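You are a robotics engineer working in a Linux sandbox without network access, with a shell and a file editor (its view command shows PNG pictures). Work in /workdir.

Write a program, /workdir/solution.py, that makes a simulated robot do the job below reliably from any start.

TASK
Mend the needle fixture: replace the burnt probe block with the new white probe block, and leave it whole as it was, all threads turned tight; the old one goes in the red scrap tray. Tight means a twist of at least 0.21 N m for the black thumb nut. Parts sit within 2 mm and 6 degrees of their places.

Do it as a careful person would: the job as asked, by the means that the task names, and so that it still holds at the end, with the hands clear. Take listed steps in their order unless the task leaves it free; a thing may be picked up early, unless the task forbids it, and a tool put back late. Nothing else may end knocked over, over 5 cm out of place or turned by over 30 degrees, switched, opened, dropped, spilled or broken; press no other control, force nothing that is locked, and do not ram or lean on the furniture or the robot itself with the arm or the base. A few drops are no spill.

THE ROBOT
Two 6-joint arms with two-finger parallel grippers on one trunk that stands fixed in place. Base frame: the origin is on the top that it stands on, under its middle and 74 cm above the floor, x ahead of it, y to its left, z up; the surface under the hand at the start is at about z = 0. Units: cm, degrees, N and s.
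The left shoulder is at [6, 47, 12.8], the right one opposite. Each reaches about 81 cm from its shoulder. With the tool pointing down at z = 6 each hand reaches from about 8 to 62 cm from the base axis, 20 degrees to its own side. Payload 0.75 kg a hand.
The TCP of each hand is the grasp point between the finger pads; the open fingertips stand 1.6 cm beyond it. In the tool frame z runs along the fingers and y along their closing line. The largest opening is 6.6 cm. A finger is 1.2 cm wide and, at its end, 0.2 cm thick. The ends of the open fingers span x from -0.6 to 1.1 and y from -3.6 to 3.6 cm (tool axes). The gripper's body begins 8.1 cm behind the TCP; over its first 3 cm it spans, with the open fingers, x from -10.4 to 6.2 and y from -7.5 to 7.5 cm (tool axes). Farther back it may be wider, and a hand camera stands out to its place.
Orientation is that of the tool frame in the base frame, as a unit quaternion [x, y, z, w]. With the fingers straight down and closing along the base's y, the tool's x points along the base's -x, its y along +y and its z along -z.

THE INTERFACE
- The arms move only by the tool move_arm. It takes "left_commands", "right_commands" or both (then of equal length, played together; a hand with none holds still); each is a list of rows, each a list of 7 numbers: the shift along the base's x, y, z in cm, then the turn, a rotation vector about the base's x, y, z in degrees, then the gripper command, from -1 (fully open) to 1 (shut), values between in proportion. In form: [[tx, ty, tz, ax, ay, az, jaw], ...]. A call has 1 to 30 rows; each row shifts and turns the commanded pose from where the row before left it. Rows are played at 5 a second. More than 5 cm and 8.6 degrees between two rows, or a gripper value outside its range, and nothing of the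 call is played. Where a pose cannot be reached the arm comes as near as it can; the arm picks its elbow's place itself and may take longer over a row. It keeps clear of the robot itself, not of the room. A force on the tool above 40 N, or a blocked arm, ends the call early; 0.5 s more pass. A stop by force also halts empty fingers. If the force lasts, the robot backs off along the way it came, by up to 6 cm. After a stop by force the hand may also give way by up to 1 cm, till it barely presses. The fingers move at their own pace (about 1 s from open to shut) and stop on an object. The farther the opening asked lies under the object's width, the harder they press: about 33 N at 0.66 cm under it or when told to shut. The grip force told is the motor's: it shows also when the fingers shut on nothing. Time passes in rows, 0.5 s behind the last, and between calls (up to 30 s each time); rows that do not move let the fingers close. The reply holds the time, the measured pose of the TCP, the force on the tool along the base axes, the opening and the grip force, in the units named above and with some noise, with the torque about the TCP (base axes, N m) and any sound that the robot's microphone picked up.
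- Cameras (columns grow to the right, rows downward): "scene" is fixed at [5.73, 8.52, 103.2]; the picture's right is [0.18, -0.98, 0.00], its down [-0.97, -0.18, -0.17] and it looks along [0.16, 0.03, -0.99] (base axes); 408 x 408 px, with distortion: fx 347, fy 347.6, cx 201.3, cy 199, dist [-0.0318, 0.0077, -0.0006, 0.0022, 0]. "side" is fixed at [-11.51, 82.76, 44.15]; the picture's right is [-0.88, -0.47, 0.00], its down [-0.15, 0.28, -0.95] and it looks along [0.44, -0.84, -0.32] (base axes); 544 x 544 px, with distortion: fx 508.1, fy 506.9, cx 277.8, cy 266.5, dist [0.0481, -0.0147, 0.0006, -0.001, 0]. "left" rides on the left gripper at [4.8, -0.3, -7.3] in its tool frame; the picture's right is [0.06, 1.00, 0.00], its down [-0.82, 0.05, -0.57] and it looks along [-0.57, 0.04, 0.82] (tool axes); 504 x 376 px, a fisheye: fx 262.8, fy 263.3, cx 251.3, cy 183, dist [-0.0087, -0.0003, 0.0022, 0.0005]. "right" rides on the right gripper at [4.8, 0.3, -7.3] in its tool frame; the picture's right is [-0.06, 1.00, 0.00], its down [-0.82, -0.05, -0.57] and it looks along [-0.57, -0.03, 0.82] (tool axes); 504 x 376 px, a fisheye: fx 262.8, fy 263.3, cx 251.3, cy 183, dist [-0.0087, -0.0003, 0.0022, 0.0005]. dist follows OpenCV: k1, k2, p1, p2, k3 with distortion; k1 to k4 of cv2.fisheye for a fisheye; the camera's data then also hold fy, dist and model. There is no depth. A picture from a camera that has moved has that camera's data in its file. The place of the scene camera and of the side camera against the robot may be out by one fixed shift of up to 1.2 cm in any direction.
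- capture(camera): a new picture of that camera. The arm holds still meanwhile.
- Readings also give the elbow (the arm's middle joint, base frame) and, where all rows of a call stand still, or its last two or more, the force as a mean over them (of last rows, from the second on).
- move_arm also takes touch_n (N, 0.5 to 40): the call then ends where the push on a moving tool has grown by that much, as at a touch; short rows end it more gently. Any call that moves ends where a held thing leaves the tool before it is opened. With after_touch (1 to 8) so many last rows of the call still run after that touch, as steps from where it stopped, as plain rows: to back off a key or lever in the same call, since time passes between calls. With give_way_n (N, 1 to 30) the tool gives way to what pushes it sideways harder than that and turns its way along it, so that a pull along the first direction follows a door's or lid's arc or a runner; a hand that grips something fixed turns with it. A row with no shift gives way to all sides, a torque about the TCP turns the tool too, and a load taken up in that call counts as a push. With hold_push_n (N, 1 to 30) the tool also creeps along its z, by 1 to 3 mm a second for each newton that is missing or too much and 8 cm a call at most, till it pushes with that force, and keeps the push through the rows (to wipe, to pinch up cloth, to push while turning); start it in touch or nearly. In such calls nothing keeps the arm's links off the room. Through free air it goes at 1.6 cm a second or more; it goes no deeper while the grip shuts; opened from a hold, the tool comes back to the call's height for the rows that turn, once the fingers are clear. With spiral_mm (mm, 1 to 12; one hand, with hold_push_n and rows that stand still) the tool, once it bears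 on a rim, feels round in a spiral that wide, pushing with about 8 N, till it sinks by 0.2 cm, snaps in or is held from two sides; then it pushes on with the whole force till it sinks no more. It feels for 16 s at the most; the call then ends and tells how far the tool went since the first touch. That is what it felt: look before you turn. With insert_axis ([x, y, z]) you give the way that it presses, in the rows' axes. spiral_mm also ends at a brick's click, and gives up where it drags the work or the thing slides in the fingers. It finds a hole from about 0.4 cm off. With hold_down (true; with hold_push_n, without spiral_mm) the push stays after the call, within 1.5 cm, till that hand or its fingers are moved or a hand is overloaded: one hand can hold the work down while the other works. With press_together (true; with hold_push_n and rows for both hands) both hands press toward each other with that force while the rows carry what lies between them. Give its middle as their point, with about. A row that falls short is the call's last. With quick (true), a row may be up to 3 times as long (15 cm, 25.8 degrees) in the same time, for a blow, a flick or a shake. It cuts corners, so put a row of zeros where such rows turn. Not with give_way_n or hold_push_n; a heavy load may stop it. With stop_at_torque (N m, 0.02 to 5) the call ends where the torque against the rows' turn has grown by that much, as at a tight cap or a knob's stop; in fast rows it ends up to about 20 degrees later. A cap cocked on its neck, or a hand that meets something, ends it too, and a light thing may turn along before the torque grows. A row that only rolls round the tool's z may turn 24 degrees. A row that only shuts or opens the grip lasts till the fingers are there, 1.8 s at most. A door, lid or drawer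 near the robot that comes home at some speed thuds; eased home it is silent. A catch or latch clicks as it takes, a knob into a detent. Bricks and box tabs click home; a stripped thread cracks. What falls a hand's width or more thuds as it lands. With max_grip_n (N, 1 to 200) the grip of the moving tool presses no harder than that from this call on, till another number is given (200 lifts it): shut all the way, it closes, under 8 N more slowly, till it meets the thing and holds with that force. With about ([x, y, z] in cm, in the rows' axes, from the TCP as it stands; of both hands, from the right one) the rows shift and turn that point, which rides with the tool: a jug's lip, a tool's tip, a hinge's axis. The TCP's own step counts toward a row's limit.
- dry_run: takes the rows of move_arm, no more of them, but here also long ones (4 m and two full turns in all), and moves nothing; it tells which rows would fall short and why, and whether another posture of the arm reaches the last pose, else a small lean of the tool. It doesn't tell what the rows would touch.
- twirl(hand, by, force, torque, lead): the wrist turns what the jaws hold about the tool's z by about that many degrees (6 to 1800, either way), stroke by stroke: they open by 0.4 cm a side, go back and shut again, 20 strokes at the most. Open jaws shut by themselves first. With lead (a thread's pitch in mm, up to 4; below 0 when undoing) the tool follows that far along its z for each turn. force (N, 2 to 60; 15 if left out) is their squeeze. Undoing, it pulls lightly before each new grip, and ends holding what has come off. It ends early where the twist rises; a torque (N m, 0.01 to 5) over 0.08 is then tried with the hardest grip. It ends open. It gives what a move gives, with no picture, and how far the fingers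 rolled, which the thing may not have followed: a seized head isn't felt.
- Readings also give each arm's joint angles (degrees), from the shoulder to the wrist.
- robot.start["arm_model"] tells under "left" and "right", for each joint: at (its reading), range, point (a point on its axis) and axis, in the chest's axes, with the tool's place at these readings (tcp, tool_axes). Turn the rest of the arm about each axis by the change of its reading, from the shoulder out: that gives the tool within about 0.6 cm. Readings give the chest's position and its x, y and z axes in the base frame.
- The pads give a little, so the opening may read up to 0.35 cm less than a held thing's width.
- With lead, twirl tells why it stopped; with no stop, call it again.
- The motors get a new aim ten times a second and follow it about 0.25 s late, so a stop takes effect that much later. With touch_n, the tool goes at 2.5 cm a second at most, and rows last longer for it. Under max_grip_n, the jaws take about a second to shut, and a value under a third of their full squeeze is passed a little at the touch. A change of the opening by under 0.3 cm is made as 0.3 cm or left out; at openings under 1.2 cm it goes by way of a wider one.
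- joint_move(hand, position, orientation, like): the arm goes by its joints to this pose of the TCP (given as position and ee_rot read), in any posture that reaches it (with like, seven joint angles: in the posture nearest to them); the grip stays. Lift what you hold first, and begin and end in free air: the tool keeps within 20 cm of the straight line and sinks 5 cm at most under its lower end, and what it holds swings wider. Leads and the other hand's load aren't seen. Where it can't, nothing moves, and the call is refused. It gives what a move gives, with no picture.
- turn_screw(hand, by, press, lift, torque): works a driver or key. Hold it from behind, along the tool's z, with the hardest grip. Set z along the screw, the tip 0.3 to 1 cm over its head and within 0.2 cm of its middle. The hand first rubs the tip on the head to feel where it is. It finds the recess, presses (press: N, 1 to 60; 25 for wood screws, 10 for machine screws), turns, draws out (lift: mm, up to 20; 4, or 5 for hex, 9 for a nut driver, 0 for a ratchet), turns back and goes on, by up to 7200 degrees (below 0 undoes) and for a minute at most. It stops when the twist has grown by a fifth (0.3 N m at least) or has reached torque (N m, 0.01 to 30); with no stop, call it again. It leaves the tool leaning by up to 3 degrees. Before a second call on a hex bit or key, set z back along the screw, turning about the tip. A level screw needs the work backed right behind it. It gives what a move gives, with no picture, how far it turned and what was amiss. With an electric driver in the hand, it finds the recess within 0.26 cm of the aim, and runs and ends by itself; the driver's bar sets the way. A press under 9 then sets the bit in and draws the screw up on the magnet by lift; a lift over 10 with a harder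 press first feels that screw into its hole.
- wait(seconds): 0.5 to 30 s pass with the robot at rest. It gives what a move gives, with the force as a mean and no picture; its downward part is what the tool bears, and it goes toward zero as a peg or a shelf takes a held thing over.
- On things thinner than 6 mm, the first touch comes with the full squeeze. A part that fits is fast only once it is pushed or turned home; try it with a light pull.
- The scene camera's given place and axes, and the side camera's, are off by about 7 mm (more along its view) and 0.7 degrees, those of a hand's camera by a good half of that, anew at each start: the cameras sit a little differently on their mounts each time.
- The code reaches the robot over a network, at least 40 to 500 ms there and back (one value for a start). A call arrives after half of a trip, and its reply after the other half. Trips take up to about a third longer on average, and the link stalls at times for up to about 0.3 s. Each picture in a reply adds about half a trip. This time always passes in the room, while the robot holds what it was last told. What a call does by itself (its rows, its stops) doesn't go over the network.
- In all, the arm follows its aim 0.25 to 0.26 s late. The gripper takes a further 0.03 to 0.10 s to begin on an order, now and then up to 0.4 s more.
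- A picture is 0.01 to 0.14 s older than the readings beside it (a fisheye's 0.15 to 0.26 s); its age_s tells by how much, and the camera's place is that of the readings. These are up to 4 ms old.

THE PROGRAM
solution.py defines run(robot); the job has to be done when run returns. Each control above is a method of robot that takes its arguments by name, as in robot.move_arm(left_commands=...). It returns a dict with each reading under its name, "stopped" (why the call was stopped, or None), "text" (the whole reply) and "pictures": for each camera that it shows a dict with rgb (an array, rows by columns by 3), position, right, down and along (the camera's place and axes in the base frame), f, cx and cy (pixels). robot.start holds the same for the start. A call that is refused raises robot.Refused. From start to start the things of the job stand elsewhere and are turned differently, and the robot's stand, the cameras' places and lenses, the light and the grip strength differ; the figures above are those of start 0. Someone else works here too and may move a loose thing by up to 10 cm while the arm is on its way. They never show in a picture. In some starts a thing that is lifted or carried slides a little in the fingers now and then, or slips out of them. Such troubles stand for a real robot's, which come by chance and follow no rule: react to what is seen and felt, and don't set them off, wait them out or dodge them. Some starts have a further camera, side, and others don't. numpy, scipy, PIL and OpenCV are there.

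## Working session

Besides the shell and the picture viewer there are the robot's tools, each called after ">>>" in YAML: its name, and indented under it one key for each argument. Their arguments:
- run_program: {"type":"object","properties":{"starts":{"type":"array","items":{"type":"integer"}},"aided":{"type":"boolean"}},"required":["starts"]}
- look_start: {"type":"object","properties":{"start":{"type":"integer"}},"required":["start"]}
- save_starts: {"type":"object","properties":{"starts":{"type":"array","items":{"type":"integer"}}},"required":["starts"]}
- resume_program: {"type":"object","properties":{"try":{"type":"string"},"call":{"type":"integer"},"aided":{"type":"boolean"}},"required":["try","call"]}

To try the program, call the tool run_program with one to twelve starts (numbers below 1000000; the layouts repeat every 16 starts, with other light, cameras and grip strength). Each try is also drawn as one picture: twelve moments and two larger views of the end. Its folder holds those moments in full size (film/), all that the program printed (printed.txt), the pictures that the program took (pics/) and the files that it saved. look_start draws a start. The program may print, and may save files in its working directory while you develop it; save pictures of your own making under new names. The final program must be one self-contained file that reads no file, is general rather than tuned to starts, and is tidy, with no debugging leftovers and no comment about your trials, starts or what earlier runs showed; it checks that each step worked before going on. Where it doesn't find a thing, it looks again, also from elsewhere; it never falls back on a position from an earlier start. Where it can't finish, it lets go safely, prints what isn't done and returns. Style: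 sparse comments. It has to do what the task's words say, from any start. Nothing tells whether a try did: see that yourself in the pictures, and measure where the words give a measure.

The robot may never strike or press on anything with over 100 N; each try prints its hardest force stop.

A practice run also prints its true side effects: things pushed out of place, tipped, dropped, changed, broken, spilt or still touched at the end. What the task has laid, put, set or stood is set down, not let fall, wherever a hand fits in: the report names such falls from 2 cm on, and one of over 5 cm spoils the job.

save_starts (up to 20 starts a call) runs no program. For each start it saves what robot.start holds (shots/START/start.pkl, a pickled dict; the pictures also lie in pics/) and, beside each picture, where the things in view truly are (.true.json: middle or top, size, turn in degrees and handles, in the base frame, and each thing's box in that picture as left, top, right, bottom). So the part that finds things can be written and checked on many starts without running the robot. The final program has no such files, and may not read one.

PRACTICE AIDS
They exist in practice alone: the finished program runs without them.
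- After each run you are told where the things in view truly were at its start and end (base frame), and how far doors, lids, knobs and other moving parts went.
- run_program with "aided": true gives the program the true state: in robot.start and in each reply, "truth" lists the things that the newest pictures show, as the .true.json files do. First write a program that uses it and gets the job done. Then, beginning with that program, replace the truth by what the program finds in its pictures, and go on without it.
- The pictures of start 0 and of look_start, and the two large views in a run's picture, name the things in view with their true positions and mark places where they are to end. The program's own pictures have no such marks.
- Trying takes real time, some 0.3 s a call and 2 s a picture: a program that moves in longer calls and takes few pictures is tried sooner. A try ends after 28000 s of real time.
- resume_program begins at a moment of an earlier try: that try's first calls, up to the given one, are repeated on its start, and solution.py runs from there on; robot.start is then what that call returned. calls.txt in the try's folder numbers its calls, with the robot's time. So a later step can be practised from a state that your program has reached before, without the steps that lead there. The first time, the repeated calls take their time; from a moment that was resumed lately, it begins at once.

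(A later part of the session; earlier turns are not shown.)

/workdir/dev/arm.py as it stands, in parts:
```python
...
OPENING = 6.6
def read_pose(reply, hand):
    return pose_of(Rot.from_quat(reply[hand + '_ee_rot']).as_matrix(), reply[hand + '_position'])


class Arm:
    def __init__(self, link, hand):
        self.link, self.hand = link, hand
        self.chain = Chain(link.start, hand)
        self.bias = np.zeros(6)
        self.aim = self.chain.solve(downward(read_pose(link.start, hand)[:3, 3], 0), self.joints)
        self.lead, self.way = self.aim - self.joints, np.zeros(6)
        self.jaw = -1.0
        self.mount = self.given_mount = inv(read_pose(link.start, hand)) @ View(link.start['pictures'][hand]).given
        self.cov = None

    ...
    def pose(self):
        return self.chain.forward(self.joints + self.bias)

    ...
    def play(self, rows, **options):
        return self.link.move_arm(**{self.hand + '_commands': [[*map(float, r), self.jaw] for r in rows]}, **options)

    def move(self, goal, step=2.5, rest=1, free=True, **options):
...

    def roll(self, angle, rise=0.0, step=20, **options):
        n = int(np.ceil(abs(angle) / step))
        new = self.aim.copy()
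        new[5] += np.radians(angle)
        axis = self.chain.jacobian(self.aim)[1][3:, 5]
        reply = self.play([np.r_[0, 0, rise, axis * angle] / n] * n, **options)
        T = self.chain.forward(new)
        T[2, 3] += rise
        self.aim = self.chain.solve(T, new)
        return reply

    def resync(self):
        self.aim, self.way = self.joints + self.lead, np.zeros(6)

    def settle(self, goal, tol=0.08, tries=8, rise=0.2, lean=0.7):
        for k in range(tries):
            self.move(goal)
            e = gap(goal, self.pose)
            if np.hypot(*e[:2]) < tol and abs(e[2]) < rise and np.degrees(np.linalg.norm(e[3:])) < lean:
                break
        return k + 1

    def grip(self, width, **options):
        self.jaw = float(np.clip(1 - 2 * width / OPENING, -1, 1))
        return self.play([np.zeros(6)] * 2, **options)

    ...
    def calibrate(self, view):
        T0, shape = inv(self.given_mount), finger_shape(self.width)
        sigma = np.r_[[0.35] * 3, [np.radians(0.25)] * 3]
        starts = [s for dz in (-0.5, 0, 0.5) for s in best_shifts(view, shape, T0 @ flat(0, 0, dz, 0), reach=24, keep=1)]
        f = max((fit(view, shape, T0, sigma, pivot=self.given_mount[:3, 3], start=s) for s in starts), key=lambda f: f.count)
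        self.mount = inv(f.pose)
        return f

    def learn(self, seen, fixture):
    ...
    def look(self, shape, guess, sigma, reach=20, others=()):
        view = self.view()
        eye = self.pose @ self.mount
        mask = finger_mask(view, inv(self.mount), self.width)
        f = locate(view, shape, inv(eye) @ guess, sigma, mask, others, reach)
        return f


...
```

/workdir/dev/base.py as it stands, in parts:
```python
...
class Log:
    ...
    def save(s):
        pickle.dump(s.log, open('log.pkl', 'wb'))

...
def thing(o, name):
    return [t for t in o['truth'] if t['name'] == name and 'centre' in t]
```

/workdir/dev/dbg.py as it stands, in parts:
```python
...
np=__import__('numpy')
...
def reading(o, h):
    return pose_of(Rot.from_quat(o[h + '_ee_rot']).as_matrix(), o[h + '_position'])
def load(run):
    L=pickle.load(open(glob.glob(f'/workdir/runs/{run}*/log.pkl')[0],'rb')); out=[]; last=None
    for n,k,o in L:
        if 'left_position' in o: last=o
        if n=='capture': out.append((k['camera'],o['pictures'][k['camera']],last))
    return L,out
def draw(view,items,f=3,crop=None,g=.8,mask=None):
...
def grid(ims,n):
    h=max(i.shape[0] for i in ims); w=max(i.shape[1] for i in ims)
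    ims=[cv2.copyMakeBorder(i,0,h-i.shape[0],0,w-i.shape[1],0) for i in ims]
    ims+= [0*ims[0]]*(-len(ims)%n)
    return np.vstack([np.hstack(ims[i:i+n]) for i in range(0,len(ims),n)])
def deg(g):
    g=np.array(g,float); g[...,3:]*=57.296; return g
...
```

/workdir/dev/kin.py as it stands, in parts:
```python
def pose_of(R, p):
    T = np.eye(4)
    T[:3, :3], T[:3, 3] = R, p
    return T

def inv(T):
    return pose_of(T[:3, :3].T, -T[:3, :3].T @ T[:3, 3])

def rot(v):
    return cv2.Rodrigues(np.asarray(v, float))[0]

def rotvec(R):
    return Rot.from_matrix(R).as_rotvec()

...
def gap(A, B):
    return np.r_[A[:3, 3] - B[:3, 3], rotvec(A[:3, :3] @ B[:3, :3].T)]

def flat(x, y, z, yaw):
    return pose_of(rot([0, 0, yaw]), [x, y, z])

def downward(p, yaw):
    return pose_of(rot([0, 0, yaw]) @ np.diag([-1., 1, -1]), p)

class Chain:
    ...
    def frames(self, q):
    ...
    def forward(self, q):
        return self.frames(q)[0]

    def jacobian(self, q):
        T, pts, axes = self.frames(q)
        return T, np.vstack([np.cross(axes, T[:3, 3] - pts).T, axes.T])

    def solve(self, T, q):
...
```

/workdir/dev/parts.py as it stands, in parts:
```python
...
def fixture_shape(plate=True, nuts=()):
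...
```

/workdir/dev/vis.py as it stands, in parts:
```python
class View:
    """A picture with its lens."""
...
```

```bash
cd /workdir && cat > dev/t.py <<'E'
exec(open('/workdir/dev/dbg.py').read())
for run in ('009_start2','009_start5','009_start7','009_start13'):
  L,caps=load(run)
  for h in ('left','right'):
    ch=Chain(L[0][2],h)
    rec=[o['dbg'] for nm,k,o in L if 'dbg' in o and o['dbg'][0]==h]
    A={j:[] for j in range(6)}; B=np.degrees([r[1]-r[2] for r in rec])
    for _,aim,q,way,tag in rec:
        T,pts,ax=ch.frames(q)
        for j in range(6):
            tq=lambda v: ax[j]@np.cross(v,[0,0,-1])
            A[j].append([tq(T[:3,0]),tq(T[:3,1]),tq(T[:3,3]-pts[j])/30,1,way[j]])
    out=''
    for j in (1,2,3,4):
        a=np.array(A[j]); 
        if j>=3: a=a[:,[0,1,3]]
        x=np.linalg.lstsq(a,B[:,j],rcond=None)[0]
        out+=f' j{j} {x} r {np.std(B[:,j]-a@x):.2f}'
    print(run[4:],h[0],out, 'j0,j5',B[:,[0,5]].mean(0),B[:,[0,5]].std(0))
L,caps=load('009_start5')
for nm,k,o in L[:28]:
    if 'dbg' in o: print(o['dbg'][4],np.degrees(o['dbg'][2]),np.degrees(o['dbg'][1]-o['dbg'][2]))
E
python3 dev/t.py
```

```text
start2 l  j1 [-0.02 -0.09 -0.3   0.17  0.52] r 0.20 j2 [0.02 0.19 0.57 0.05 0.22] r 0.26 j3 [-0.29 -0.36  0.03] r 0.10 j4 [-0.28 -0.43 -1.76] r 0.24 j0,j5 [0.06 0.19] [0.17 0.65]
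start2 r  j1 [-0.12 -0.01 -0.38 -0.01  0.51] r 0.28 j2 [ 0.19 -0.24  2.74 -2.33  0.11] r 0.27 j3 [-0.32  0.45 -0.  ] r 0.11 j4 [-0.36  0.52 -1.21] r 0.23 j0,j5 [0.1  0.19] [0.24 0.65]
start5 l  j1 [-0.04 -0.12 -1.76  1.87  0.78] r 0.26 j2 [ 0.15  0.43  8.38 -7.3   0.15] r 0.34 j3 [-0.32 -0.45  0.  ] r 0.11 j4 [-0.35 -0.7  -1.82] r 0.23 j0,j5 [0.08 0.27] [0.17 0.67]
start5 r  j1 [-0.08 -0.06 -1.45  1.19  0.6 ] r 0.25 j2 [ 0.13 -0.15 -1.28  1.87  0.29] r 0.25 j3 [-0.38  0.34 -0.02] r 0.11 j4 [-0.28  0.44 -1.23] r 0.23 j0,j5 [0.12 0.18] [0.21 0.62]
start7 l  j1 [-0.06 -0.06 -1.7   1.74  0.56] r 0.26 j2 [ 0.12  0.28  0.85 -0.13  0.06] r 0.34 j3 [-0.22 -0.44 -0.08] r 0.10 j4 [-0.21 -0.45 -1.62] r 0.31 j0,j5 [0.17 0.25] [0.23 0.6 ]
start7 r  j1 [-0.14 -0.03 -1.29  0.86  0.68] r 0.43 j2 [ 0.34 -0.34 -1.29  2.05  0.21] r 0.58 j3 [-0.33  0.48 -0.08] r 0.06 j4 [-0.45  0.64 -1.45] r 0.37 j0,j5 [0.11 0.22] [0.24 0.7 ]
start13 l  j1 [-0.01 -0.05 -0.42  0.1   0.56] r 0.18 j2 [ 0.16  0.22  9.73 -8.73  0.09] r 0.20 j3 [-0.4  -0.46 -0.05] r 0.09 j4 [-0.42 -0.58 -1.53] r 0.18 j0,j5 [0.07 0.09] [0.22 0.53]
start13 r  j1 [-0.08 -0.   -1.24  1.15  0.55] r 0.20 j2 [ 0.15 -0.13  7.42 -6.61  0.16] r 0.25 j3 [-0.28  0.4  -0.02] r 0.09 j4 [-0.28  0.44 -1.45] r 0.26 j0,j5 [0.12 0.2 ] [0.18 0.64]
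move [63.6  23.7  69.41  0.52 87.56  0.18] [ 0.3  -1.88  1.17 -0.34 -1.68 -0.22]
roll [ 63.63  23.52  69.27   0.63  88.12 -79.73] [ 0.28 -1.7   1.3  -0.45 -2.25 -0.27]
roll [  63.98   23.5    68.87   -0.22   88.4  -159.13] [-0.07 -1.68  1.71  0.4  -2.52 -0.87]
roll [ 63.83  23.53  68.53   0.41  88.72 -81.07] [ 0.08 -1.71  2.04 -0.23 -2.84  1.07]
roll [63.74 23.47 69.31  0.47 87.39 -0.76] [ 0.17 -1.65  1.27 -0.29 -1.51  0.76]
roll [63.97 23.5  69.68 -0.07 87.16 79.55] [-0.06 -1.68  0.89  0.25 -1.28  0.45]
roll [ 64.06  23.4   69.62  -0.31  87.69 159.45] [-0.15 -1.57  0.95  0.49 -1.81  0.55]
roll [64.12 23.25 69.6  -0.18 87.09 80.63] [-0.21 -1.43  0.98  0.36 -1.21 -0.63]
roll [63.84 23.3  69.87  0.57 86.93  0.16] [ 0.07 -1.47  0.7  -0.39 -1.05 -0.16]
move [57.75 19.97 79.9   0.26 80.17  2.88] [ 0.32 -1.96  1.4  -0.69 -1.57  0.99]
roll [ 57.75  19.82  80.03  -0.01  81.12 -80.36] [ 0.32 -1.81  1.28 -0.43 -2.52  0.36]
roll [  57.96   19.62   80.23   -0.69   80.94 -159.32] [ 0.1  -1.61  1.07  0.25 -2.35 -0.68]
roll [ 57.98  19.68  80.06   0.01  81.11 -81.11] [ 0.08 -1.67  1.24 -0.44 -2.51  1.11]
roll [57.97 19.66 80.36 -0.01 80.04 -1.06] [ 0.09 -1.65  0.94 -0.43 -1.44  1.06]
roll [58.02 19.28 80.87 -0.57 79.51 79.27] [ 0.04 -1.27  0.43  0.14 -0.92  0.73]
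roll [ 58.23  19.31  80.68  -0.98  80.3  159.47] [-0.17 -1.3   0.62  0.55 -1.71  0.53]
roll [58.27 19.25 80.85 -0.83 79.59 80.74] [-0.21 -1.24  0.45  0.4  -1.   -0.74]
roll [58.06 19.2  80.86 -0.11 80.05  0.22] [ 0.01 -1.2   0.44 -0.33 -1.45 -0.22]
move [60.35 26.24 70.43 -0.09 83.69  0.72] [ 0.47  0.61  0.31 -0.5  -1.48  0.47]
roll [  60.76   27.35   68.91   -0.58   85.14 -119.35] [ 0.06 -0.49  1.84 -0.01 -2.92 -0.65]
roll [60.73 27.3  69.87 -0.06 83.7  -1.16] [ 0.09 -0.45  0.87 -0.53 -1.48  1.16]
roll [ 60.92  27.34  70.25  -1.    83.54 119.4 ] [-0.1  -0.48  0.49  0.41 -1.32  0.6 ]
roll [60.84 27.26 70.68 -0.37 83.52  0.42] [-0.02 -0.41  0.06 -0.22 -1.3  -0.42]
move [ 45.71  -1.49 107.01   0.3   73.78   1.89] [-0.01 -1.15  1.19 -0.54 -1.61  0.6 ]
roll [  45.66   -1.52  106.98   -0.29   74.64 -119.39] [ 0.05 -1.12  1.22  0.05 -2.47 -0.61]
roll [ 45.47  -1.67 107.     0.32  73.97  -1.45] [ 0.24 -0.97  1.2  -0.56 -1.81  1.45]
```

```bash
cd /workdir && cat > dev/t.py <<'E'
exec(open('/workdir/dev/dbg.py').read())
for run in ('009_start2','009_start5','009_start7','009_start13'):
  L,caps=load(run)
  for h in ('left','right'):
    ch=Chain(L[0][2],h)
    rec=[o['dbg'] for nm,k,o in L if 'dbg' in o and o['dbg'][0]==h]
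    A=[];b=[];A2=[];b2=[]
    for i,(_,aim,q,way,tag) in enumerate(rec):
        T=ch.forward(q); g=deg(gap(ch.forward(aim),T)); ax=ch.frames(q)[2][1]; rad=np.cross(ax,Z)
        for k in (0,1):
            A.append([T[k,0],T[k,1],ax[k],rad[k]]); b.append(g[3+k]); b2.append(g[k])
    x=np.linalg.lstsq(np.array(A),b,rcond=None)[0]; x2=np.linalg.lstsq(np.array(A),b2,rcond=None)[0]
    s=L[0][2]; R0=reading(s,h)[:3,:3]; N=np.diag([-1,1,-1.])
    print(run[4:],h[0],'tilt lead tool/arm',x,'r %.2f'%np.std(b-np.array(A)@x),'pos',x2,'r %.2f'%np.std(b2-np.array(A)@x2),'start read-nom',np.degrees(rotvec(N.T@R0)),s[h+'_joint angles'][0])
E
python3 dev/t.py
```

```text
start2 l tilt lead tool/arm [-0.34  0.29 -1.48 -0.03] r 0.30 pos [ 0.04  0.06 -0.03  0.26] r 0.10 start read-nom [-0.57  0.46  0.11] 52.7
start2 r tilt lead tool/arm [ 0.36  0.28 -1.08 -0.02] r 0.28 pos [ 0.02 -0.05  0.03  0.29] r 0.10 start read-nom [ 0.34  0.34 -0.11] 50.1
start5 l tilt lead tool/arm [-0.43  0.33 -1.89 -0.01] r 0.45 pos [ 0.04  0.06 -0.04  0.17] r 0.11 start read-nom [-0.69  0.46  0.23] 54.2
start5 r tilt lead tool/arm [ 0.28  0.27 -0.99 -0.03] r 0.20 pos [ 0.02 -0.05  0.05  0.21] r 0.11 start read-nom [0.46 0.34 0.  ] 50.1
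start7 l tilt lead tool/arm [-0.33  0.2  -1.3   0.1 ] r 0.33 pos [ 0.01  0.05 -0.06  0.24] r 0.12 start read-nom [-0.57  0.34  0.  ] 60.5
start7 r tilt lead tool/arm [ 0.38  0.19 -1.44 -0.1 ] r 0.54 pos [ 0.   -0.07  0.02  0.19] r 0.14 start read-nom [ 0.46  0.57 -0.23] 51.3
start13 l tilt lead tool/arm [-0.44  0.35 -1.66  0.04] r 0.28 pos [ 0.05  0.08 -0.01  0.16] r 0.09 start read-nom [-0.46  0.34  0.  ] 51.5
start13 r tilt lead tool/arm [ 0.36  0.26 -1.28 -0.02] r 0.32 pos [ 0.02 -0.07  0.05  0.23] r 0.09 start read-nom [ 0.57  0.46 -0.11] 51.6
```

```bash
cd /workdir && python3 - <<'E'
s=open('dev/arm.py').read()
s=s.replace("""        self.aim = self.chain.solve(downward(read_pose(link.start, hand)[:3, 3], 0), self.joints)
""","""        read = read_pose(link.start, hand)
        plumb = downward(read[:3, 3], 0)
        self.aim = self.chain.solve(pose_of(rot(0.7 * gap(plumb, read)[3:]) @ plumb[:3, :3], read[:3, 3]), self.joints)
""")
s=s.replace("""* n, **options)
        T =""","""* n, **options)
        T =""")
open('dev/arm.py','w').write(s)
E
cat > dev/e7.py <<'E'
np.set_printoptions(precision=2, suppress=True, linewidth=200)
def dg(g):
    return np.r_[g[:3], np.degrees(g[3:])]
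def show(a, tag):
    o = a.link.last; h = a.hand
    print(tag, o['time_s'], o[h + '_position'], 'lead', np.degrees(a.aim - a.joints), dg(gap(a.chain.forward(a.aim), read_pose(o, h))), o[h + '_contact_force'], o['stopped'], [l for l in o['text'].split('\n') if not l.startswith(('left_', 'right_', 'chest', 'time_s', 'left joints', 'right joints'))])
def raw(a, d, n, **k):
    T = a.chain.forward(a.aim); T[:3, 3] += d
    o = a.play([np.r_[d, 0, 0, 0] / n] * n, **k); a.aim = a.chain.solve(T, a.aim)
def spin(a):
    for j6 in (-120, 0, 120, 0):
        a.roll(j6 - np.degrees(a.aim[5]), step=23); show(a, '  roll')
def run(robot):
    r = Log(robot)
    try:
        L, R = Arm(r, 'left'), Arm(r, 'right')
        a = L
        a.move(downward([28, 28, 8], -0.7), step=4); show(a, 'there'); a.grip(0); spin(a)
        for tn in (3, 8):
            raw(a, [0, 0, -9], 18, touch_n=tn); show(a, 'touch'); a.play([np.zeros(6)] * 4); show(a, 'rest')
            raw(a, [0, 0, 6], 6); show(a, 'up')
            T = a.chain.forward(a.aim); T[2, 3] = r.last['left_position'][2] - 0.5; a.aim = a.chain.solve(T, a.aim)
            spin(a)
        G = downward([28, 28, 8], -0.7)
        r.joint_move(hand='left', position=G[:3, 3].tolist(), orientation=Rot.from_matrix(G[:3, :3]).as_quat().tolist(), like=r.last['left_joint angles'])
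        a.aim = a.chain.solve(G, a.joints); show(a, 'jm'); spin(a)
        raw(a, [0, 0, -5], 6); show(a, 'low')
        a.play([np.zeros(6)] * 15, hold_push_n=4); show(a, 'push')
        raw(a, [0, 0, 6], 6); show(a, 'up')
    finally:
        r.save()
E
(echo "import cv2"; cat dev/base.py dev/kin.py dev/vis.py dev/parts.py dev/arm.py dev/e7.py) > solution.py
```

```text
(no output)
```

>>> run_program:
  starts: [2]

```text
start 2: the program ran to its end; ended at 56 s after 28 calls; force stops 0; side effects: none; picture: runs/010_start2/film.png
truly, at the start (base frame, cm): needle fixture middle [31.6, 3.8, 3.5], turned -90.0 degrees; blue probe block middle [31.3, 8.8, 3.9], turned -90.0 degrees; white probe block middle [24.2, -23.4, 2.1], turned 140.0 degrees; yellow probe block middle [31.3, -1.2, 3.9], turned -90.0 degrees; green guide plate middle [31.3, 3.8, 4.3], turned -90.0 degrees; black thumb nut middle [31.3, 12.6, 6.4], turned -90.0 degrees; black thumb nut middle [31.3, -5.0, 6.4], turned -90.0 degrees; burnt probe block middle [31.3, 3.8, 3.9], turned -90.0 degrees; red scrap tray top [13.7, -6.3, 0.4], turned -112.0 degrees; fixture leaflet middle [55.7, -12.8, 13.3], turned -106.0 degrees; red scrap tray middle [13.7, -6.3, 1.4], turned -112.0 degrees
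truly, at the end (base frame, cm): needle fixture middle [31.6, 3.8, 3.5], turned -90.0 degrees; blue probe block middle [31.3, 8.8, 3.9], turned -90.0 degrees; white probe block middle [24.2, -23.4, 2.1], turned 140.0 degrees; yellow probe block middle [31.3, -1.2, 3.9], turned -90.0 degrees; green guide plate middle [31.3, 3.8, 4.3], turned -90.0 degrees; black thumb nut middle [31.3, 12.6, 6.4], turned -90.0 degrees; black thumb nut middle [31.3, -5.0, 6.4], turned -90.0 degrees; burnt probe block middle [31.3, 3.8, 3.9], turned -90.0 degrees; red scrap tray top [13.7, -6.3, 0.4], turned -112.0 degrees; fixture leaflet middle [55.7, -12.8, 13.3], turned -106.0 degrees; red scrap tray middle [13.7, -6.3, 1.4], turned -112.0 degrees; needle bin middle [63.5, 42.0, 3.0], turned -90.0 degrees
ad [ 0.14  0.84  0.9   0.16 -3.21 -0.67] [ 0.27 -0.39 -0.79 -1.05 -1.04 -0.72] [0.4, 0.7, -2.5] None []
touch 30.2 [27.72, 28.38, 1.44] lead [ 0.1   7.18  1.93  0.23 -9.24 -0.19] [ 0.01 -0.14 -4.16 -0.19 -0.01 -0.1 ] [1.2, -2.3, 5.4] stopped in row 15 (left hand): the force on the tool changed by as much as was asked; the commanded pose now lies on the row's line, as far along as the tool got ["stopped in row 15 (left hand): the force on the tool changed by as much as was asked; the commanded pose now lies on the row's line, as far along as the tool got"]
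rest 31.6 [27.54, 28.53, 1.45] lead [  0.11   7.18   1.98   0.2  -10.01  -0.15] [ 0.19 -0.29 -4.17 -0.64 -0.58 -0.1 ] [-0.2, 1.7, 0.2] None []
up 33.4 [27.19, 28.71, 6.74] lead [ 0.    4.45  3.11  0.01 -9.72 -0.12] [ 0.54 -0.47 -3.46 -1.4  -1.64 -0.1 ] [0.4, 0.6, -2.8] None []
  roll 35.2 [27.33, 28.69, 6.93] lead [ 0.21  0.7   0.83 -0.09 -3.4  -0.37] [ 0.39 -0.44 -0.69 -1.15 -1.48 -0.63] [-0.5, 0.9, -2.9] None []
  roll 37.0 [27.37, 28.66, 6.99] lead [ 0.16  0.76  0.91  0.01 -3.46  1.03] [ 0.36 -0.42 -0.75 -1.19 -1.35  0.88] [0.6, -1.5, -2.3] None []
  roll 38.9 [27.37, 28.6, 7.03] lead [ 0.05  0.79  0.96 -0.01 -3.43  0.74] [ 0.36 -0.34 -0.79 -1.1  -1.27  0.69] [2.1, -1.3, -0.4] None []
  roll 40.7 [27.35, 28.59, 7.06] lead [ 0.07  0.87  0.93 -0.07 -3.45 -0.25] [ 0.38 -0.35 -0.82 -1.02 -1.29 -0.35] [0.9, -1.3, -1.3] None []
jm 41.5 [27.68, 28.32, 7.66] lead [ 0.08  0.22 -1.   -0.02  0.42 -0.04] [ 0.32 -0.32  0.34 -0.23 -0.28 -0.12] [-2.3, 2.8, -0.3] None []
  roll 43.4 [27.8, 28.2, 7.74] lead [-0.01 -0.02 -0.56  0.09  0.23 -0.51] [ 0.19 -0.19  0.26 -0.29 -0.21 -0.46] [-0.5, -0.1, -0.1] None []
  roll 45.3 [27.86, 28.26, 7.73] lead [ 0.17 -0.11 -0.48  0.07  0.08  0.85] [ 0.14 -0.26  0.27 -0.37 -0.35  0.72] [-0.9, 0.1, -0.1] None []
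  roll 47.1 [27.85, 28.23, 7.74] lead [ 0.   -0.12 -0.45  0.2   0.08  0.34] [ 0.15 -0.22  0.26 -0.45 -0.25  0.44] [-0.9, 0.6, 1.1] None []
  roll 48.9 [27.78, 28.16, 7.72] lead [-0.05 -0.2  -0.4   0.01 -0.02 -0.83] [ 0.22 -0.16  0.28 -0.41 -0.46 -0.77] [-0.5, 1.0, 0.6] None []
low 50.7 [28.06, 28.0, 3.26] lead [ 0.    0.27  0.31  0.14 -0.62 -0.24] [-0.06 -0.   -0.26 -0.11  0.04 -0.16] [1.2, -0.3, 2.4] None []
push 54.4 [28.06, 28.0, 1.43] lead [-0.02 -2.32 -1.01  0.21  3.4  -0.32] [-0.06 -0.    1.57 -0.07  0.15 -0.16] [-0.5, 2.9, 10.5] None []
up 56.1 [27.48, 28.3, 6.32] lead [-0.22 -3.04 -2.56 -0.    3.64 -0.23] [ 0.52 -0.3   2.68 -1.28 -1.48 -0.01] [-0.2, -0.2, -3.7] None []
```

```bash
cd /workdir && cut -c1-175 runs/010_start2/printed.txt | head -14; python3 - <<'E'
exec(open('/workdir/dev/dbg.py').read())
L,caps=load('010_start2')
for n,k,o in L:
    if n=='joint_move' or 'hold_push_n' in k: print(o['text'][-700:]); print(o.keys())
E
```

```text
there 2.2 [27.58, 28.72, 8.11] lead [ 0.5  -0.32  0.29  0.05 -1.66  0.65] [ 0.15 -0.48  0.04 -1.14 -1.25  0.18] [2.7, -1.7, 0.4] None []
  roll 6.1 [27.4, 28.7, 8.14] lead [ 0.32 -0.21  0.24 -0.09 -1.9  -0.39] [ 0.32 -0.45  0.01 -1.15 -1.48 -0.75] [-0.4, 0.1, -1.3] None []
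  roll 7.9 [27.39, 28.69, 8.19] lead [ 0.18 -0.17  0.31  0.09 -2.08  1.11] [ 0.34 -0.45 -0.04 -1.34 -1.41  0.97] [-0.1, 0.2, -1.4] None []
  roll 9.9 [27.43, 28.66, 8.26] lead [ 0.14 -0.03  0.31  0.12 -1.94  0.18] [ 0.3  -0.4  -0.11 -1.17 -1.19  0.1 ] [0.9, -0.6, -1.7] None []
  roll 11.7 [27.36, 28.58, 8.28] lead [ 0.1  -0.05  0.37 -0.11 -2.08 -0.58] [ 0.37 -0.34 -0.13 -1.06 -1.41 -0.73] [0.1, -1.5, -1.3] None []
touch 15.9 [27.7, 28.35, 1.45] lead [ 0.07  3.94  1.08  0.12 -5.   -0.25] [ 0.03 -0.11 -2.3  -0.04  0.05 -0.22] [1.1, -1.7, 4.4] stopped in row 18 (left hand): the force on th
rest 17.3 [27.51, 28.48, 1.47] lead [ 0.04  3.95  1.14  0.08 -5.8  -0.25] [ 0.22 -0.24 -2.32 -0.49 -0.51 -0.22] [0.1, -0.4, -1.0] None []
up 19.1 [27.2, 28.65, 6.78] lead [-0.1   1.94  1.63  0.05 -5.62 -0.25] [ 0.53 -0.41 -1.63 -1.36 -1.53 -0.11] [0.4, 0.2, -2.2] None []
  roll 20.9 [27.36, 28.58, 6.94] lead [-0.04  0.59  0.89  0.12 -3.2  -0.52] [ 0.36 -0.33 -0.66 -1.19 -1.25 -0.41] [0.1, -1.4, -1.0] None []
  roll 22.9 [27.31, 28.62, 6.98] lead [-0.03  0.64  0.92  0.09 -3.5   0.79] [ 0.42 -0.38 -0.7  -1.33 -1.41  0.88] [0.4, -0.4, -0.9] None []
  roll 24.7 [27.38, 28.54, 7.04] lead [-0.08  0.82  0.86  0.08 -3.11  0.47] [ 0.35 -0.28 -0.76 -1.   -1.04  0.6 ] [1.6, -2.5, -1.3] None []
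  roll 26.5 [27.46, 28.63, 7.07] lead [ 0.14  0.84  0.9   0.16 -3.21 -0.67] [ 0.27 -0.39 -0.79 -1.05 -1.04 -0.72] [0.4, 0.7, -2.5] None []
touch 30.2 [27.72, 28.38, 1.44] lead [ 0.1   7.18  1.93  0.23 -9.24 -0.19] [ 0.01 -0.14 -4.16 -0.19 -0.01 -0.1 ] [1.2, -2.3, 5.4] stopped in row 15 (left hand): the force on t
rest 31.6 [27.54, 28.53, 1.45] lead [  0.11   7.18   1.98   0.2  -10.01  -0.15] [ 0.19 -0.29 -4.17 -0.64 -0.58 -0.1 ] [-0.2, 1.7, 0.2] None []
time_s: 41.5
left_position: [27.68, 28.32, 7.66]
left_ee_rot: [0.342, 0.94, 0.001, -0.003]
left_contact_force: [-2.3, 2.8, -0.3]
left_ft_torque: [-0.11, -0.03, 0.0]
left_width: 0.0
left_gripper_force: 25.3
left_joint angles: [40.8, -5.3, 0.0, 126.7, 0.0, 59.1, 0.8]
left_elbow: [8.38, 44.89, 43.19]
right_position: [31.25, -16.77, 28.22]
right_ee_rot: [-0.001, 1.0, -0.003, -0.005]
right_contact_force: [0.3, 0.2, 0.2]
right_ft_torque: [0.01, 0.01, -0.01]
right_width: 6.6
right_gripper_force: 0.1
right_joint angles: [50.0, 8.4, 0.0, 68.9, 0.3, 103.3, 49.9]
right_elbow: [12.59, -39.11, 41.58]
chest position: [-0.0, -0.0, 12.78]
chest axes: [[1.0, 0.0, 0.0], [0.0, 1.0, 0.0], [0.0, 0.0, 1.0]]
dict_keys(['stopped', 'text', 'time_s', 'left_position', 'left_ee_rot', 'left_contact_force', 'left_ft_torque', 'left_width', 'left_gripper_force', 'left_joint angles', 'left_elbow', 'right_position', 'right_ee_rot', 'right_contact_force', 'right_ft_torque', 'right_width', 'right_gripper_force', 'right_joint angles', 'right_elbow', 'chest position', 'chest axes', 'pictures'])
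: [-0.23, 0.47, 4.91]
left_ft_torque: [0.05, 0.06, 0.01]
left_width: 0.0
left_gripper_force: 25.3
left_joint angles: [40.8, 3.3, 0.0, 131.1, -0.1, 45.6, 0.3]
left_elbow: [11.79, 42.0, 42.4]
right_position: [31.25, -16.77, 28.22]
right_ee_rot: [-0.001, 1.0, -0.002, -0.005]
right_contact_force: [-0.2, 0.1, 0.3]
right_mean force: [-0.05, 0.01, 0.07]
right_ft_torque: [0.0, 0.02, 0.01]
right_width: 6.6
right_gripper_force: 0.1
right_joint angles: [50.0, 8.4, 0.0, 68.9, 0.3, 103.3, 49.9]
right_elbow: [12.59, -39.11, 41.58]
left joints allow a turn about the tool's z of: [170.0, -170.0]
chest position: [-0.0, -0.0, 12.78]
chest axes: [[1.0, 0.0, 0.0001], [0.0, 1.0, 0.0001], [-0.0001, -0.0001, 1.0]]
dict_keys(['stopped', 'text', 'time_s', 'left_position', 'left_ee_rot', 'left_contact_force', 'left_mean force', 'left_ft_torque', 'left_width', 'left_gripper_force', 'left_joint angles', 'left_elbow', 'right_position', 'right_ee_rot', 'right_contact_force', 'right_mean force', 'right_ft_torque', 'right_width', 'right_gripper_force', 'right_joint angles', 'right_elbow', "left joints allow a turn about the tool's z of", 'chest position', 'chest axes', 'pictures'])
```

```bash
cd /workdir && python3 - <<'E'
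s=open('dev/arm.py').read()
a=s.index("    def roll("); b=s.index("    def resync(")
s=s[:a]+'''    def shift_aim(self, d):
        T = self.chain.forward(self.aim)
        T[:3, 3] += d
        self.aim = self.chain.solve(T, self.aim)

    def stroke(self, to, width=None, rise=0.0, step=23, **options):
        """Set the fingers, then turn the last joint alone to an angle."""
        angle = to - np.degrees(self.aim[5])
        n = max(1, int(np.ceil(abs(angle) / step)))
        rows = [[0, 0, rise, 0, 0, 0, self.jaw]] if width and rise else []
        if width is not None:
            self.jaw = float(np.clip(1 - 2 * width / OPENING, -1, 1))
            rows.append([0] * 6 + [self.jaw])
        if rise and not width:
            rows.append([0, 0, rise, 0, 0, 0, self.jaw])
        rows += [[0, 0, 0, *(self.chain.jacobian(self.aim)[1][3:, 5] * angle / n).tolist(), self.jaw]] * n
        reply = self.link.move_arm(**{self.hand + '_commands': rows}, **options)
        self.aim[5] += np.radians(angle)
        self.shift_aim([0, 0, rise])
        return reply

    def lower(self, depth, touch, step=0.4):
        n = min(30, int(np.ceil(depth / step)))
        reply = self.play([[0, 0, -depth / n, 0, 0, 0]] * n, touch_n=touch)
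        if reply['stopped']:
            self.shift_aim([0, 0, reply[self.hand + '_position'][2] - self.chain.forward(self.aim)[2, 3]])
        else:
            self.shift_aim([0, 0, -depth])
        return reply

'''+s[b:]
open('dev/arm.py','w').write(s)
E
cat > dev/ex.py <<'E'
np.set_printoptions(precision=2, suppress=True, linewidth=200)
def dg(g):
    return np.r_[g[:3], np.degrees(g[3:])]
def see(a, shape, F, first=False):
    f = a.look(shape, F, [2, 2, 2, .08, .08, .08] if first else [.5, .5, .5, .02, .02, .02], 45 if first else 14)
    e = a.learn(f.pose, F)
    N = a.pose @ a.mount @ f.pose
    print('see', f.count, round(f.share, 2), 'innov', dg(e), 'F', N[:3, 3], np.degrees(rotvec(N[:3, :3])))
    return N
def say(tag, a, F):
    o = a.link.last; h = a.hand; P = inv(F) @ a.pose
    print(tag, o['time_s'], 'tcp', P[:3, 3], 'z', np.degrees(P[:2, 2]), 'j6', o[h + '_joint angles'][6], 'F', o[h + '_contact_force'], o[h + '_ft_torque'], 'w', o[h + '_width'], o[h + '_gripper_force'], [l for l in o['text'].split('\n') if not l.startswith(('left_', 'right_', 'chest', 'time_s', 'left joints', 'right joints'))] or '')
def tr(a, names=('black thumb nut', 'needle fixture')):
    o = a.link.capture(camera=a.hand)
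    print('   truth', [(t['name'][:9], t['centre'], t['yaw'], t['tilt']) for t in o['truth'] if t['name'] in names and 'centre' in t])
E
cat > dev/e8.py <<'E'
def undo(a, F, end, sh, yaw):
    x = end * 8.8
    a.move(F @ downward([x * .8, 0, 16], yaw)); F = see(a, sh, F, True)
    a.move(F @ downward([x, 0, 12], yaw)); F = see(a, sh, F)
    a.grip(4.2)
    for z in (9.5, 7.6):
        n = a.settle(F @ downward([x, 0, z], yaw), tol=.1, tries=6); F = see(a, sh, F); say(f'at {n}', a, F)
    a.stroke(-160); say('back', a, F)
    for k in range(16):
        z0 = a.pose[2, 3]
        a.stroke(160, 0, 1.0 if k == 0 else 0.8, max_grip_n=25); say('turn', a, F)
        if a.pose[2, 3] - z0 > 0.45: break
        if k % 3 == 0: tr(a)
        a.stroke(-160, 4.2, -0.8 + 0.11); say('back', a, F)
    tr(a)
    P = a.pose; P[2, 3] += 3; a.move(P, step=1); say('lifted', a, F); tr(a)
    return F
def run(robot):
    r = Log(robot)
    try:
        fx = thing(robot.start, 'green guide plate')[0]; F = flat(*fx['centre'][:2], 0, np.radians(fx['yaw']))
        L, R = Arm(r, 'left'), Arm(r, 'right')
        for a in (L, R):
            f = a.calibrate(View(robot.start['pictures'][a.hand])); print('cal', f.count, f.share)
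        R.move(downward([27, -34, 18], np.radians(30)), step=4)
        F = undo(L, F, -1, fixture_shape(True, (-1, 1)), 0)
    finally:
        r.save()
E
cat > mk.sh <<'E'
#!/bin/bash
cd /workdir; (echo "import cv2"; cat dev/base.py dev/kin.py dev/vis.py dev/parts.py dev/arm.py dev/ex.py dev/$1.py) > solution.py; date
E
chmod +x mk.sh; ./mk.sh e8
```

```text
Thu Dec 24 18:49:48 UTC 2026
```

>>> run_program:
  starts: [2]
  aided: true

```text
start 2: the program ran to its end; ended at 112 s after 44 calls; force stops 0; side effects: nf nut is still touched; picture: runs/011_start2/film.png
truly, at the start (base frame, cm): needle fixture middle [31.6, 3.8, 3.5], turned -90.0 degrees; blue probe block middle [31.3, 8.8, 3.9], turned -90.0 degrees; white probe block middle [24.2, -23.4, 2.1], turned 140.0 degrees; yellow probe block middle [31.3, -1.2, 3.9], turned -90.0 degrees; green guide plate middle [31.3, 3.8, 4.3], turned -90.0 degrees; black thumb nut middle [31.3, 12.6, 6.4], turned -90.0 degrees; black thumb nut middle [31.3, -5.0, 6.4], turned -90.0 degrees; burnt probe block middle [31.3, 3.8, 3.9], turned -90.0 degrees; red scrap tray top [13.7, -6.3, 0.4], turned -112.0 degrees; fixture leaflet middle [55.7, -12.8, 13.3], turned -106.0 degrees; red scrap tray middle [13.7, -6.3, 1.4], turned -112.0 degrees
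truly, at the end (base frame, cm): needle fixture middle [31.9, 4.5, 3.5], turned -89.0 degrees; blue probe block middle [31.4, 9.5, 3.9], turned -89.0 degrees; white probe block middle [24.2, -23.4, 2.1], turned 140.0 degrees; yellow probe block middle [31.6, -0.5, 3.9], turned -89.0 degrees; green guide plate middle [31.5, 4.5, 4.3], turned -89.0 degrees; black thumb nut middle [31.5, 13.5, 10.5], turned -17.0 degrees; black thumb nut middle [31.7, -4.3, 6.4], turned -89.0 degrees; burnt probe block middle [31.5, 4.5, 3.9], turned -89.0 degrees; red scrap tray top [13.7, -6.3, 0.4], turned -112.0 degrees; red scrap tray middle [13.7, -6.3, 1.4], turned -112.0 degrees; fixture leaflet middle [55.7, -12.8, 13.3], turned -106.0 degrees; needle bin middle [63.5, 42.0, 3.0], turned -90.0 degrees
n 50.3 tcp [-8.76 -0.34  7.67] z [-0.58 -1.12] j6 158.8 F [0.2, -3.1, -11.4] [-0.22, 0.07, -0.07] w 2.76 24.6 
   truth [('needle fi', [31.4, 4.4, 3.5], -88.0, 0), ('black thu', [30.8, 13.2, 6.8], 104.0, 0), ('black thu', [31.3, -4.4, 6.4], -88.0, 0)]
back 54.4 tcp [-8.99  0.06  7.62] z [-0.75 -0.53] j6 -159.3 F [-0.1, -0.8, -0.5] [0.01, 0.0, 0.01] w 4.15 0.0 
turn 58.9 tcp [-8.87 -0.29  7.73] z [-0.89 -1.16] j6 158.5 F [-2.1, -1.4, -11.8] [-0.22, -0.09, -0.05] w 2.73 23.1 
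back 63.0 tcp [-9.   -0.08  7.64] z [-0.8  -0.73] j6 -159.8 F [0.1, 0.6, 0.0] [0.03, 0.01, 0.04] w 4.22 0.0 
turn 67.5 tcp [-8.84 -0.35  7.82] z [-0.87 -1.35] j6 159.2 F [-0.3, -2.1, -10.9] [-0.07, 0.13, 0.0] w 2.64 22.0 
back 71.5 tcp [-9.05 -0.02  7.62] z [-0.8  -0.74] j6 -159.6 F [0.9, -0.7, -0.4] [0.06, -0.01, -0.02] w 4.25 0.0 
turn 75.7 tcp [-8.88 -0.47  7.8 ] z [-1.1  -1.47] j6 158.9 F [1.3, -3.6, -5.7] [-0.09, 0.4, -0.03] w 2.67 24.3 
   truth [('needle fi', [31.3, 4.8, 3.5], -87.0, 0), ('black thu', [30.6, 13.6, 7.1], -4.0, 0), ('black thu', [31.4, -4.0, 6.4], -87.0, 0)]
back 79.9 tcp [-9.09 -0.18  7.64] z [-1.2  -0.89] j6 -159.3 F [0.3, 0.1, 0.0] [0.09, 0.08, 0.03] w 4.19 0.1 
turn 84.3 tcp [-8.97 -0.41  7.96] z [-1.34 -1.42] j6 158.6 F [-0.6, -0.5, -8.5] [0.0, 0.11, -0.01] w 2.57 19.5 
back 88.3 tcp [-9.09 -0.11  7.81] z [-1.16 -0.78] j6 -159.5 F [0.1, -0.2, -1.8] [0.06, 0.09, 0.0] w 4.19 0.2 
turn 92.7 tcp [-8.93 -0.33  7.98] z [-0.98 -1.51] j6 158.4 F [0.8, -1.5, -9.0] [-0.33, 0.27, -0.01] w 2.67 22.6 
back 96.7 tcp [-8.99 -0.13  7.9 ] z [-1.08 -0.93] j6 -159.4 F [0.0, -1.7, -0.5] [0.05, 0.04, 0.04] w 4.19 0.1 
turn 101.2 tcp [-8.88 -0.3   8.19] z [-1.1  -1.31] j6 158.8 F [0.7, -1.0, -2.4] [-0.18, -0.04, 0.01] w 2.48 22.5 
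   truth [('needle fi', [31.5, 5.0, 3.5], -87.0, 0), ('black thu', [30.7, 13.8, 7.3], -79.0, 0), ('black thu', [31.6, -3.8, 6.4], -87.0, 0)]
back 105.5 tcp [-9.05 -0.03  8.12] z [-0.79 -0.76] j6 -159.5 F [-0.8, 0.2, 0.7] [0.05, 0.06, 0.0] w 4.19 0.0 
turn 109.9 tcp [-8.66  0.17  8.65] z [-0.41 -0.38] j6 158.5 F [4.9, -7.8, -3.4] [-0.17, -0.12, -0.08] w 2.64 21.6 
   truth [('needle fi', [31.9, 4.5, 3.5], -89.0, 0), ('black thu', [31.3, 13.3, 7.5], -17.0, 2), ('black thu', [31.7, -4.3, 6.4], -89.0, 0)]
lifted 111.5 tcp [-8.79  0.35 11.55] z [-0.62 -0.68] j6 158.3 F [-0.1, 0.4, -2.4] [-0.12, -0.03, 0.02] w 2.64 21.7 
   truth [('needle fi', [31.9, 4.5, 3.5], -89.0, 0), ('black thu', [31.5, 13.5, 10.5], -17.0, 2), ('black thu', [31.7, -4.3, 6.4], -89.0, 0)]
```

```bash
cd /workdir; head -19 runs/011_start2/printed.txt | cut -c1-200; cat > dev/t.py <<'E'
exec(open('/workdir/dev/dbg.py').read())
L,caps=load('011_start2')
cv2.imwrite('/workdir/tmp/a.png',grid([draw(View(c[1]),[],2,crop=(130,60,380,300),g=.6) for c in caps[4:]],4))
E
python3 dev/t.py
```

```text
cal 193 0.9948453608247423
cal 193 0.9948453608247423
see 585 0.96 innov [-0.51 -0.29  0.42 -3.79  3.02  1.14] F [31.72  3.65  0.05] [  0.11  -0.08 -89.85]
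see 640 0.93 innov [-0.05 -0.04 -0.04  0.05  0.03 -0.02] F [31.68  3.72  0.03] [ -0.01  -0.03 -90.  ]
see 551 0.93 innov [-0.07 -0.04 -0.03  0.1   0.06  0.04] F [31.71  3.74  0.03] [ -0.02  -0.09 -90.11]
at 5 15.8 tcp [-8.72  0.    9.49] z [-0.09  0.07] j6 -35.5 F [-3.0, 2.9, -0.3] [-0.09, -0.07, -0.04] w 4.19 0.0 
see 531 0.93 innov [-0.02 -0.02 -0.03  0.15 -0.01 -0.05] F [31.69  3.72  0.04] [ -0.09  -0.08 -90.05]
at 2 18.5 tcp [-8.86  0.    7.6 ] z [-0.11 -0.34] j6 -36.2 F [-1.5, 0.4, 0.2] [0.02, 0.01, -0.01] w 4.19 0.1 
back 20.6 tcp [-8.79  0.15  7.47] z [ 0.07 -0.12] j6 -159.8 F [0.2, -0.5, 2.0] [0.09, 0.05, -0.01] w 4.19 0.1 
turn 25.0 tcp [-8.82 -0.3   7.64] z [-0.67 -1.06] j6 158.9 F [-1.8, -0.3, -2.1] [-0.12, 0.26, 0.0] w 2.88 23.6 
   truth [('needle fi', [31.5, 4.0, 3.5], -89.0, 0), ('black thu', [31.0, 12.8, 6.5], -130.0, 0), ('black thu', [31.3, -4.8, 6.4], -89.0, 0)]
back 29.2 tcp [-8.94  0.04  7.46] z [-0.53 -0.57] j6 -159.3 F [0.9, -0.3, 0.7] [-0.06, -0.03, 0.03] w 4.19 0.0 
turn 33.6 tcp [-8.8  -0.38  7.58] z [-0.55 -1.28] j6 158.8 F [-0.9, -4.6, -3.9] [-0.04, 0.15, 0.06] w 2.82 22.3 
back 37.6 tcp [-8.95  0.05  7.48] z [-0.47 -0.36] j6 -159.3 F [0.4, -0.2, 0.1] [-0.09, -0.05, -0.03] w 4.22 0.1 
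turn 42.0 tcp [-8.78 -0.34  7.66] z [-0.58 -1.12] j6 158.8 F [-0.3, -2.4, -1.8] [-0.07, 0.22, 0.02] w 2.82 24.6 
back 46.0 tcp [-8.91  0.1   7.55] z [-0.47 -0.36] j6 -159.4 F [0.9, -1.8, 0.8] [0.08, 0.07, 0.03] w 4.22 0.1 
turn 50.3 tcp [-8.76 -0.34  7.67] z [-0.58 -1.12] j6 158.8 F [0.2, -3.1, -11.4] [-0.22, 0.07, -0.07] w 2.76 24.6 
   truth [('needle fi', [31.4, 4.4, 3.5], -88.0, 0), ('black thu', [30.8, 13.2, 6.8], 104.0, 0), ('black thu', [31.3, -4.4, 6.4], -88.0, 0)]
back 54.4 tcp [-8.99  0.06  7.62] z [-0.75 -0.53] j6 -159.3 F [-0.1, -0.8, -0.5] [0.01, 0.0, 0.01] w 4.15 0.0 
```

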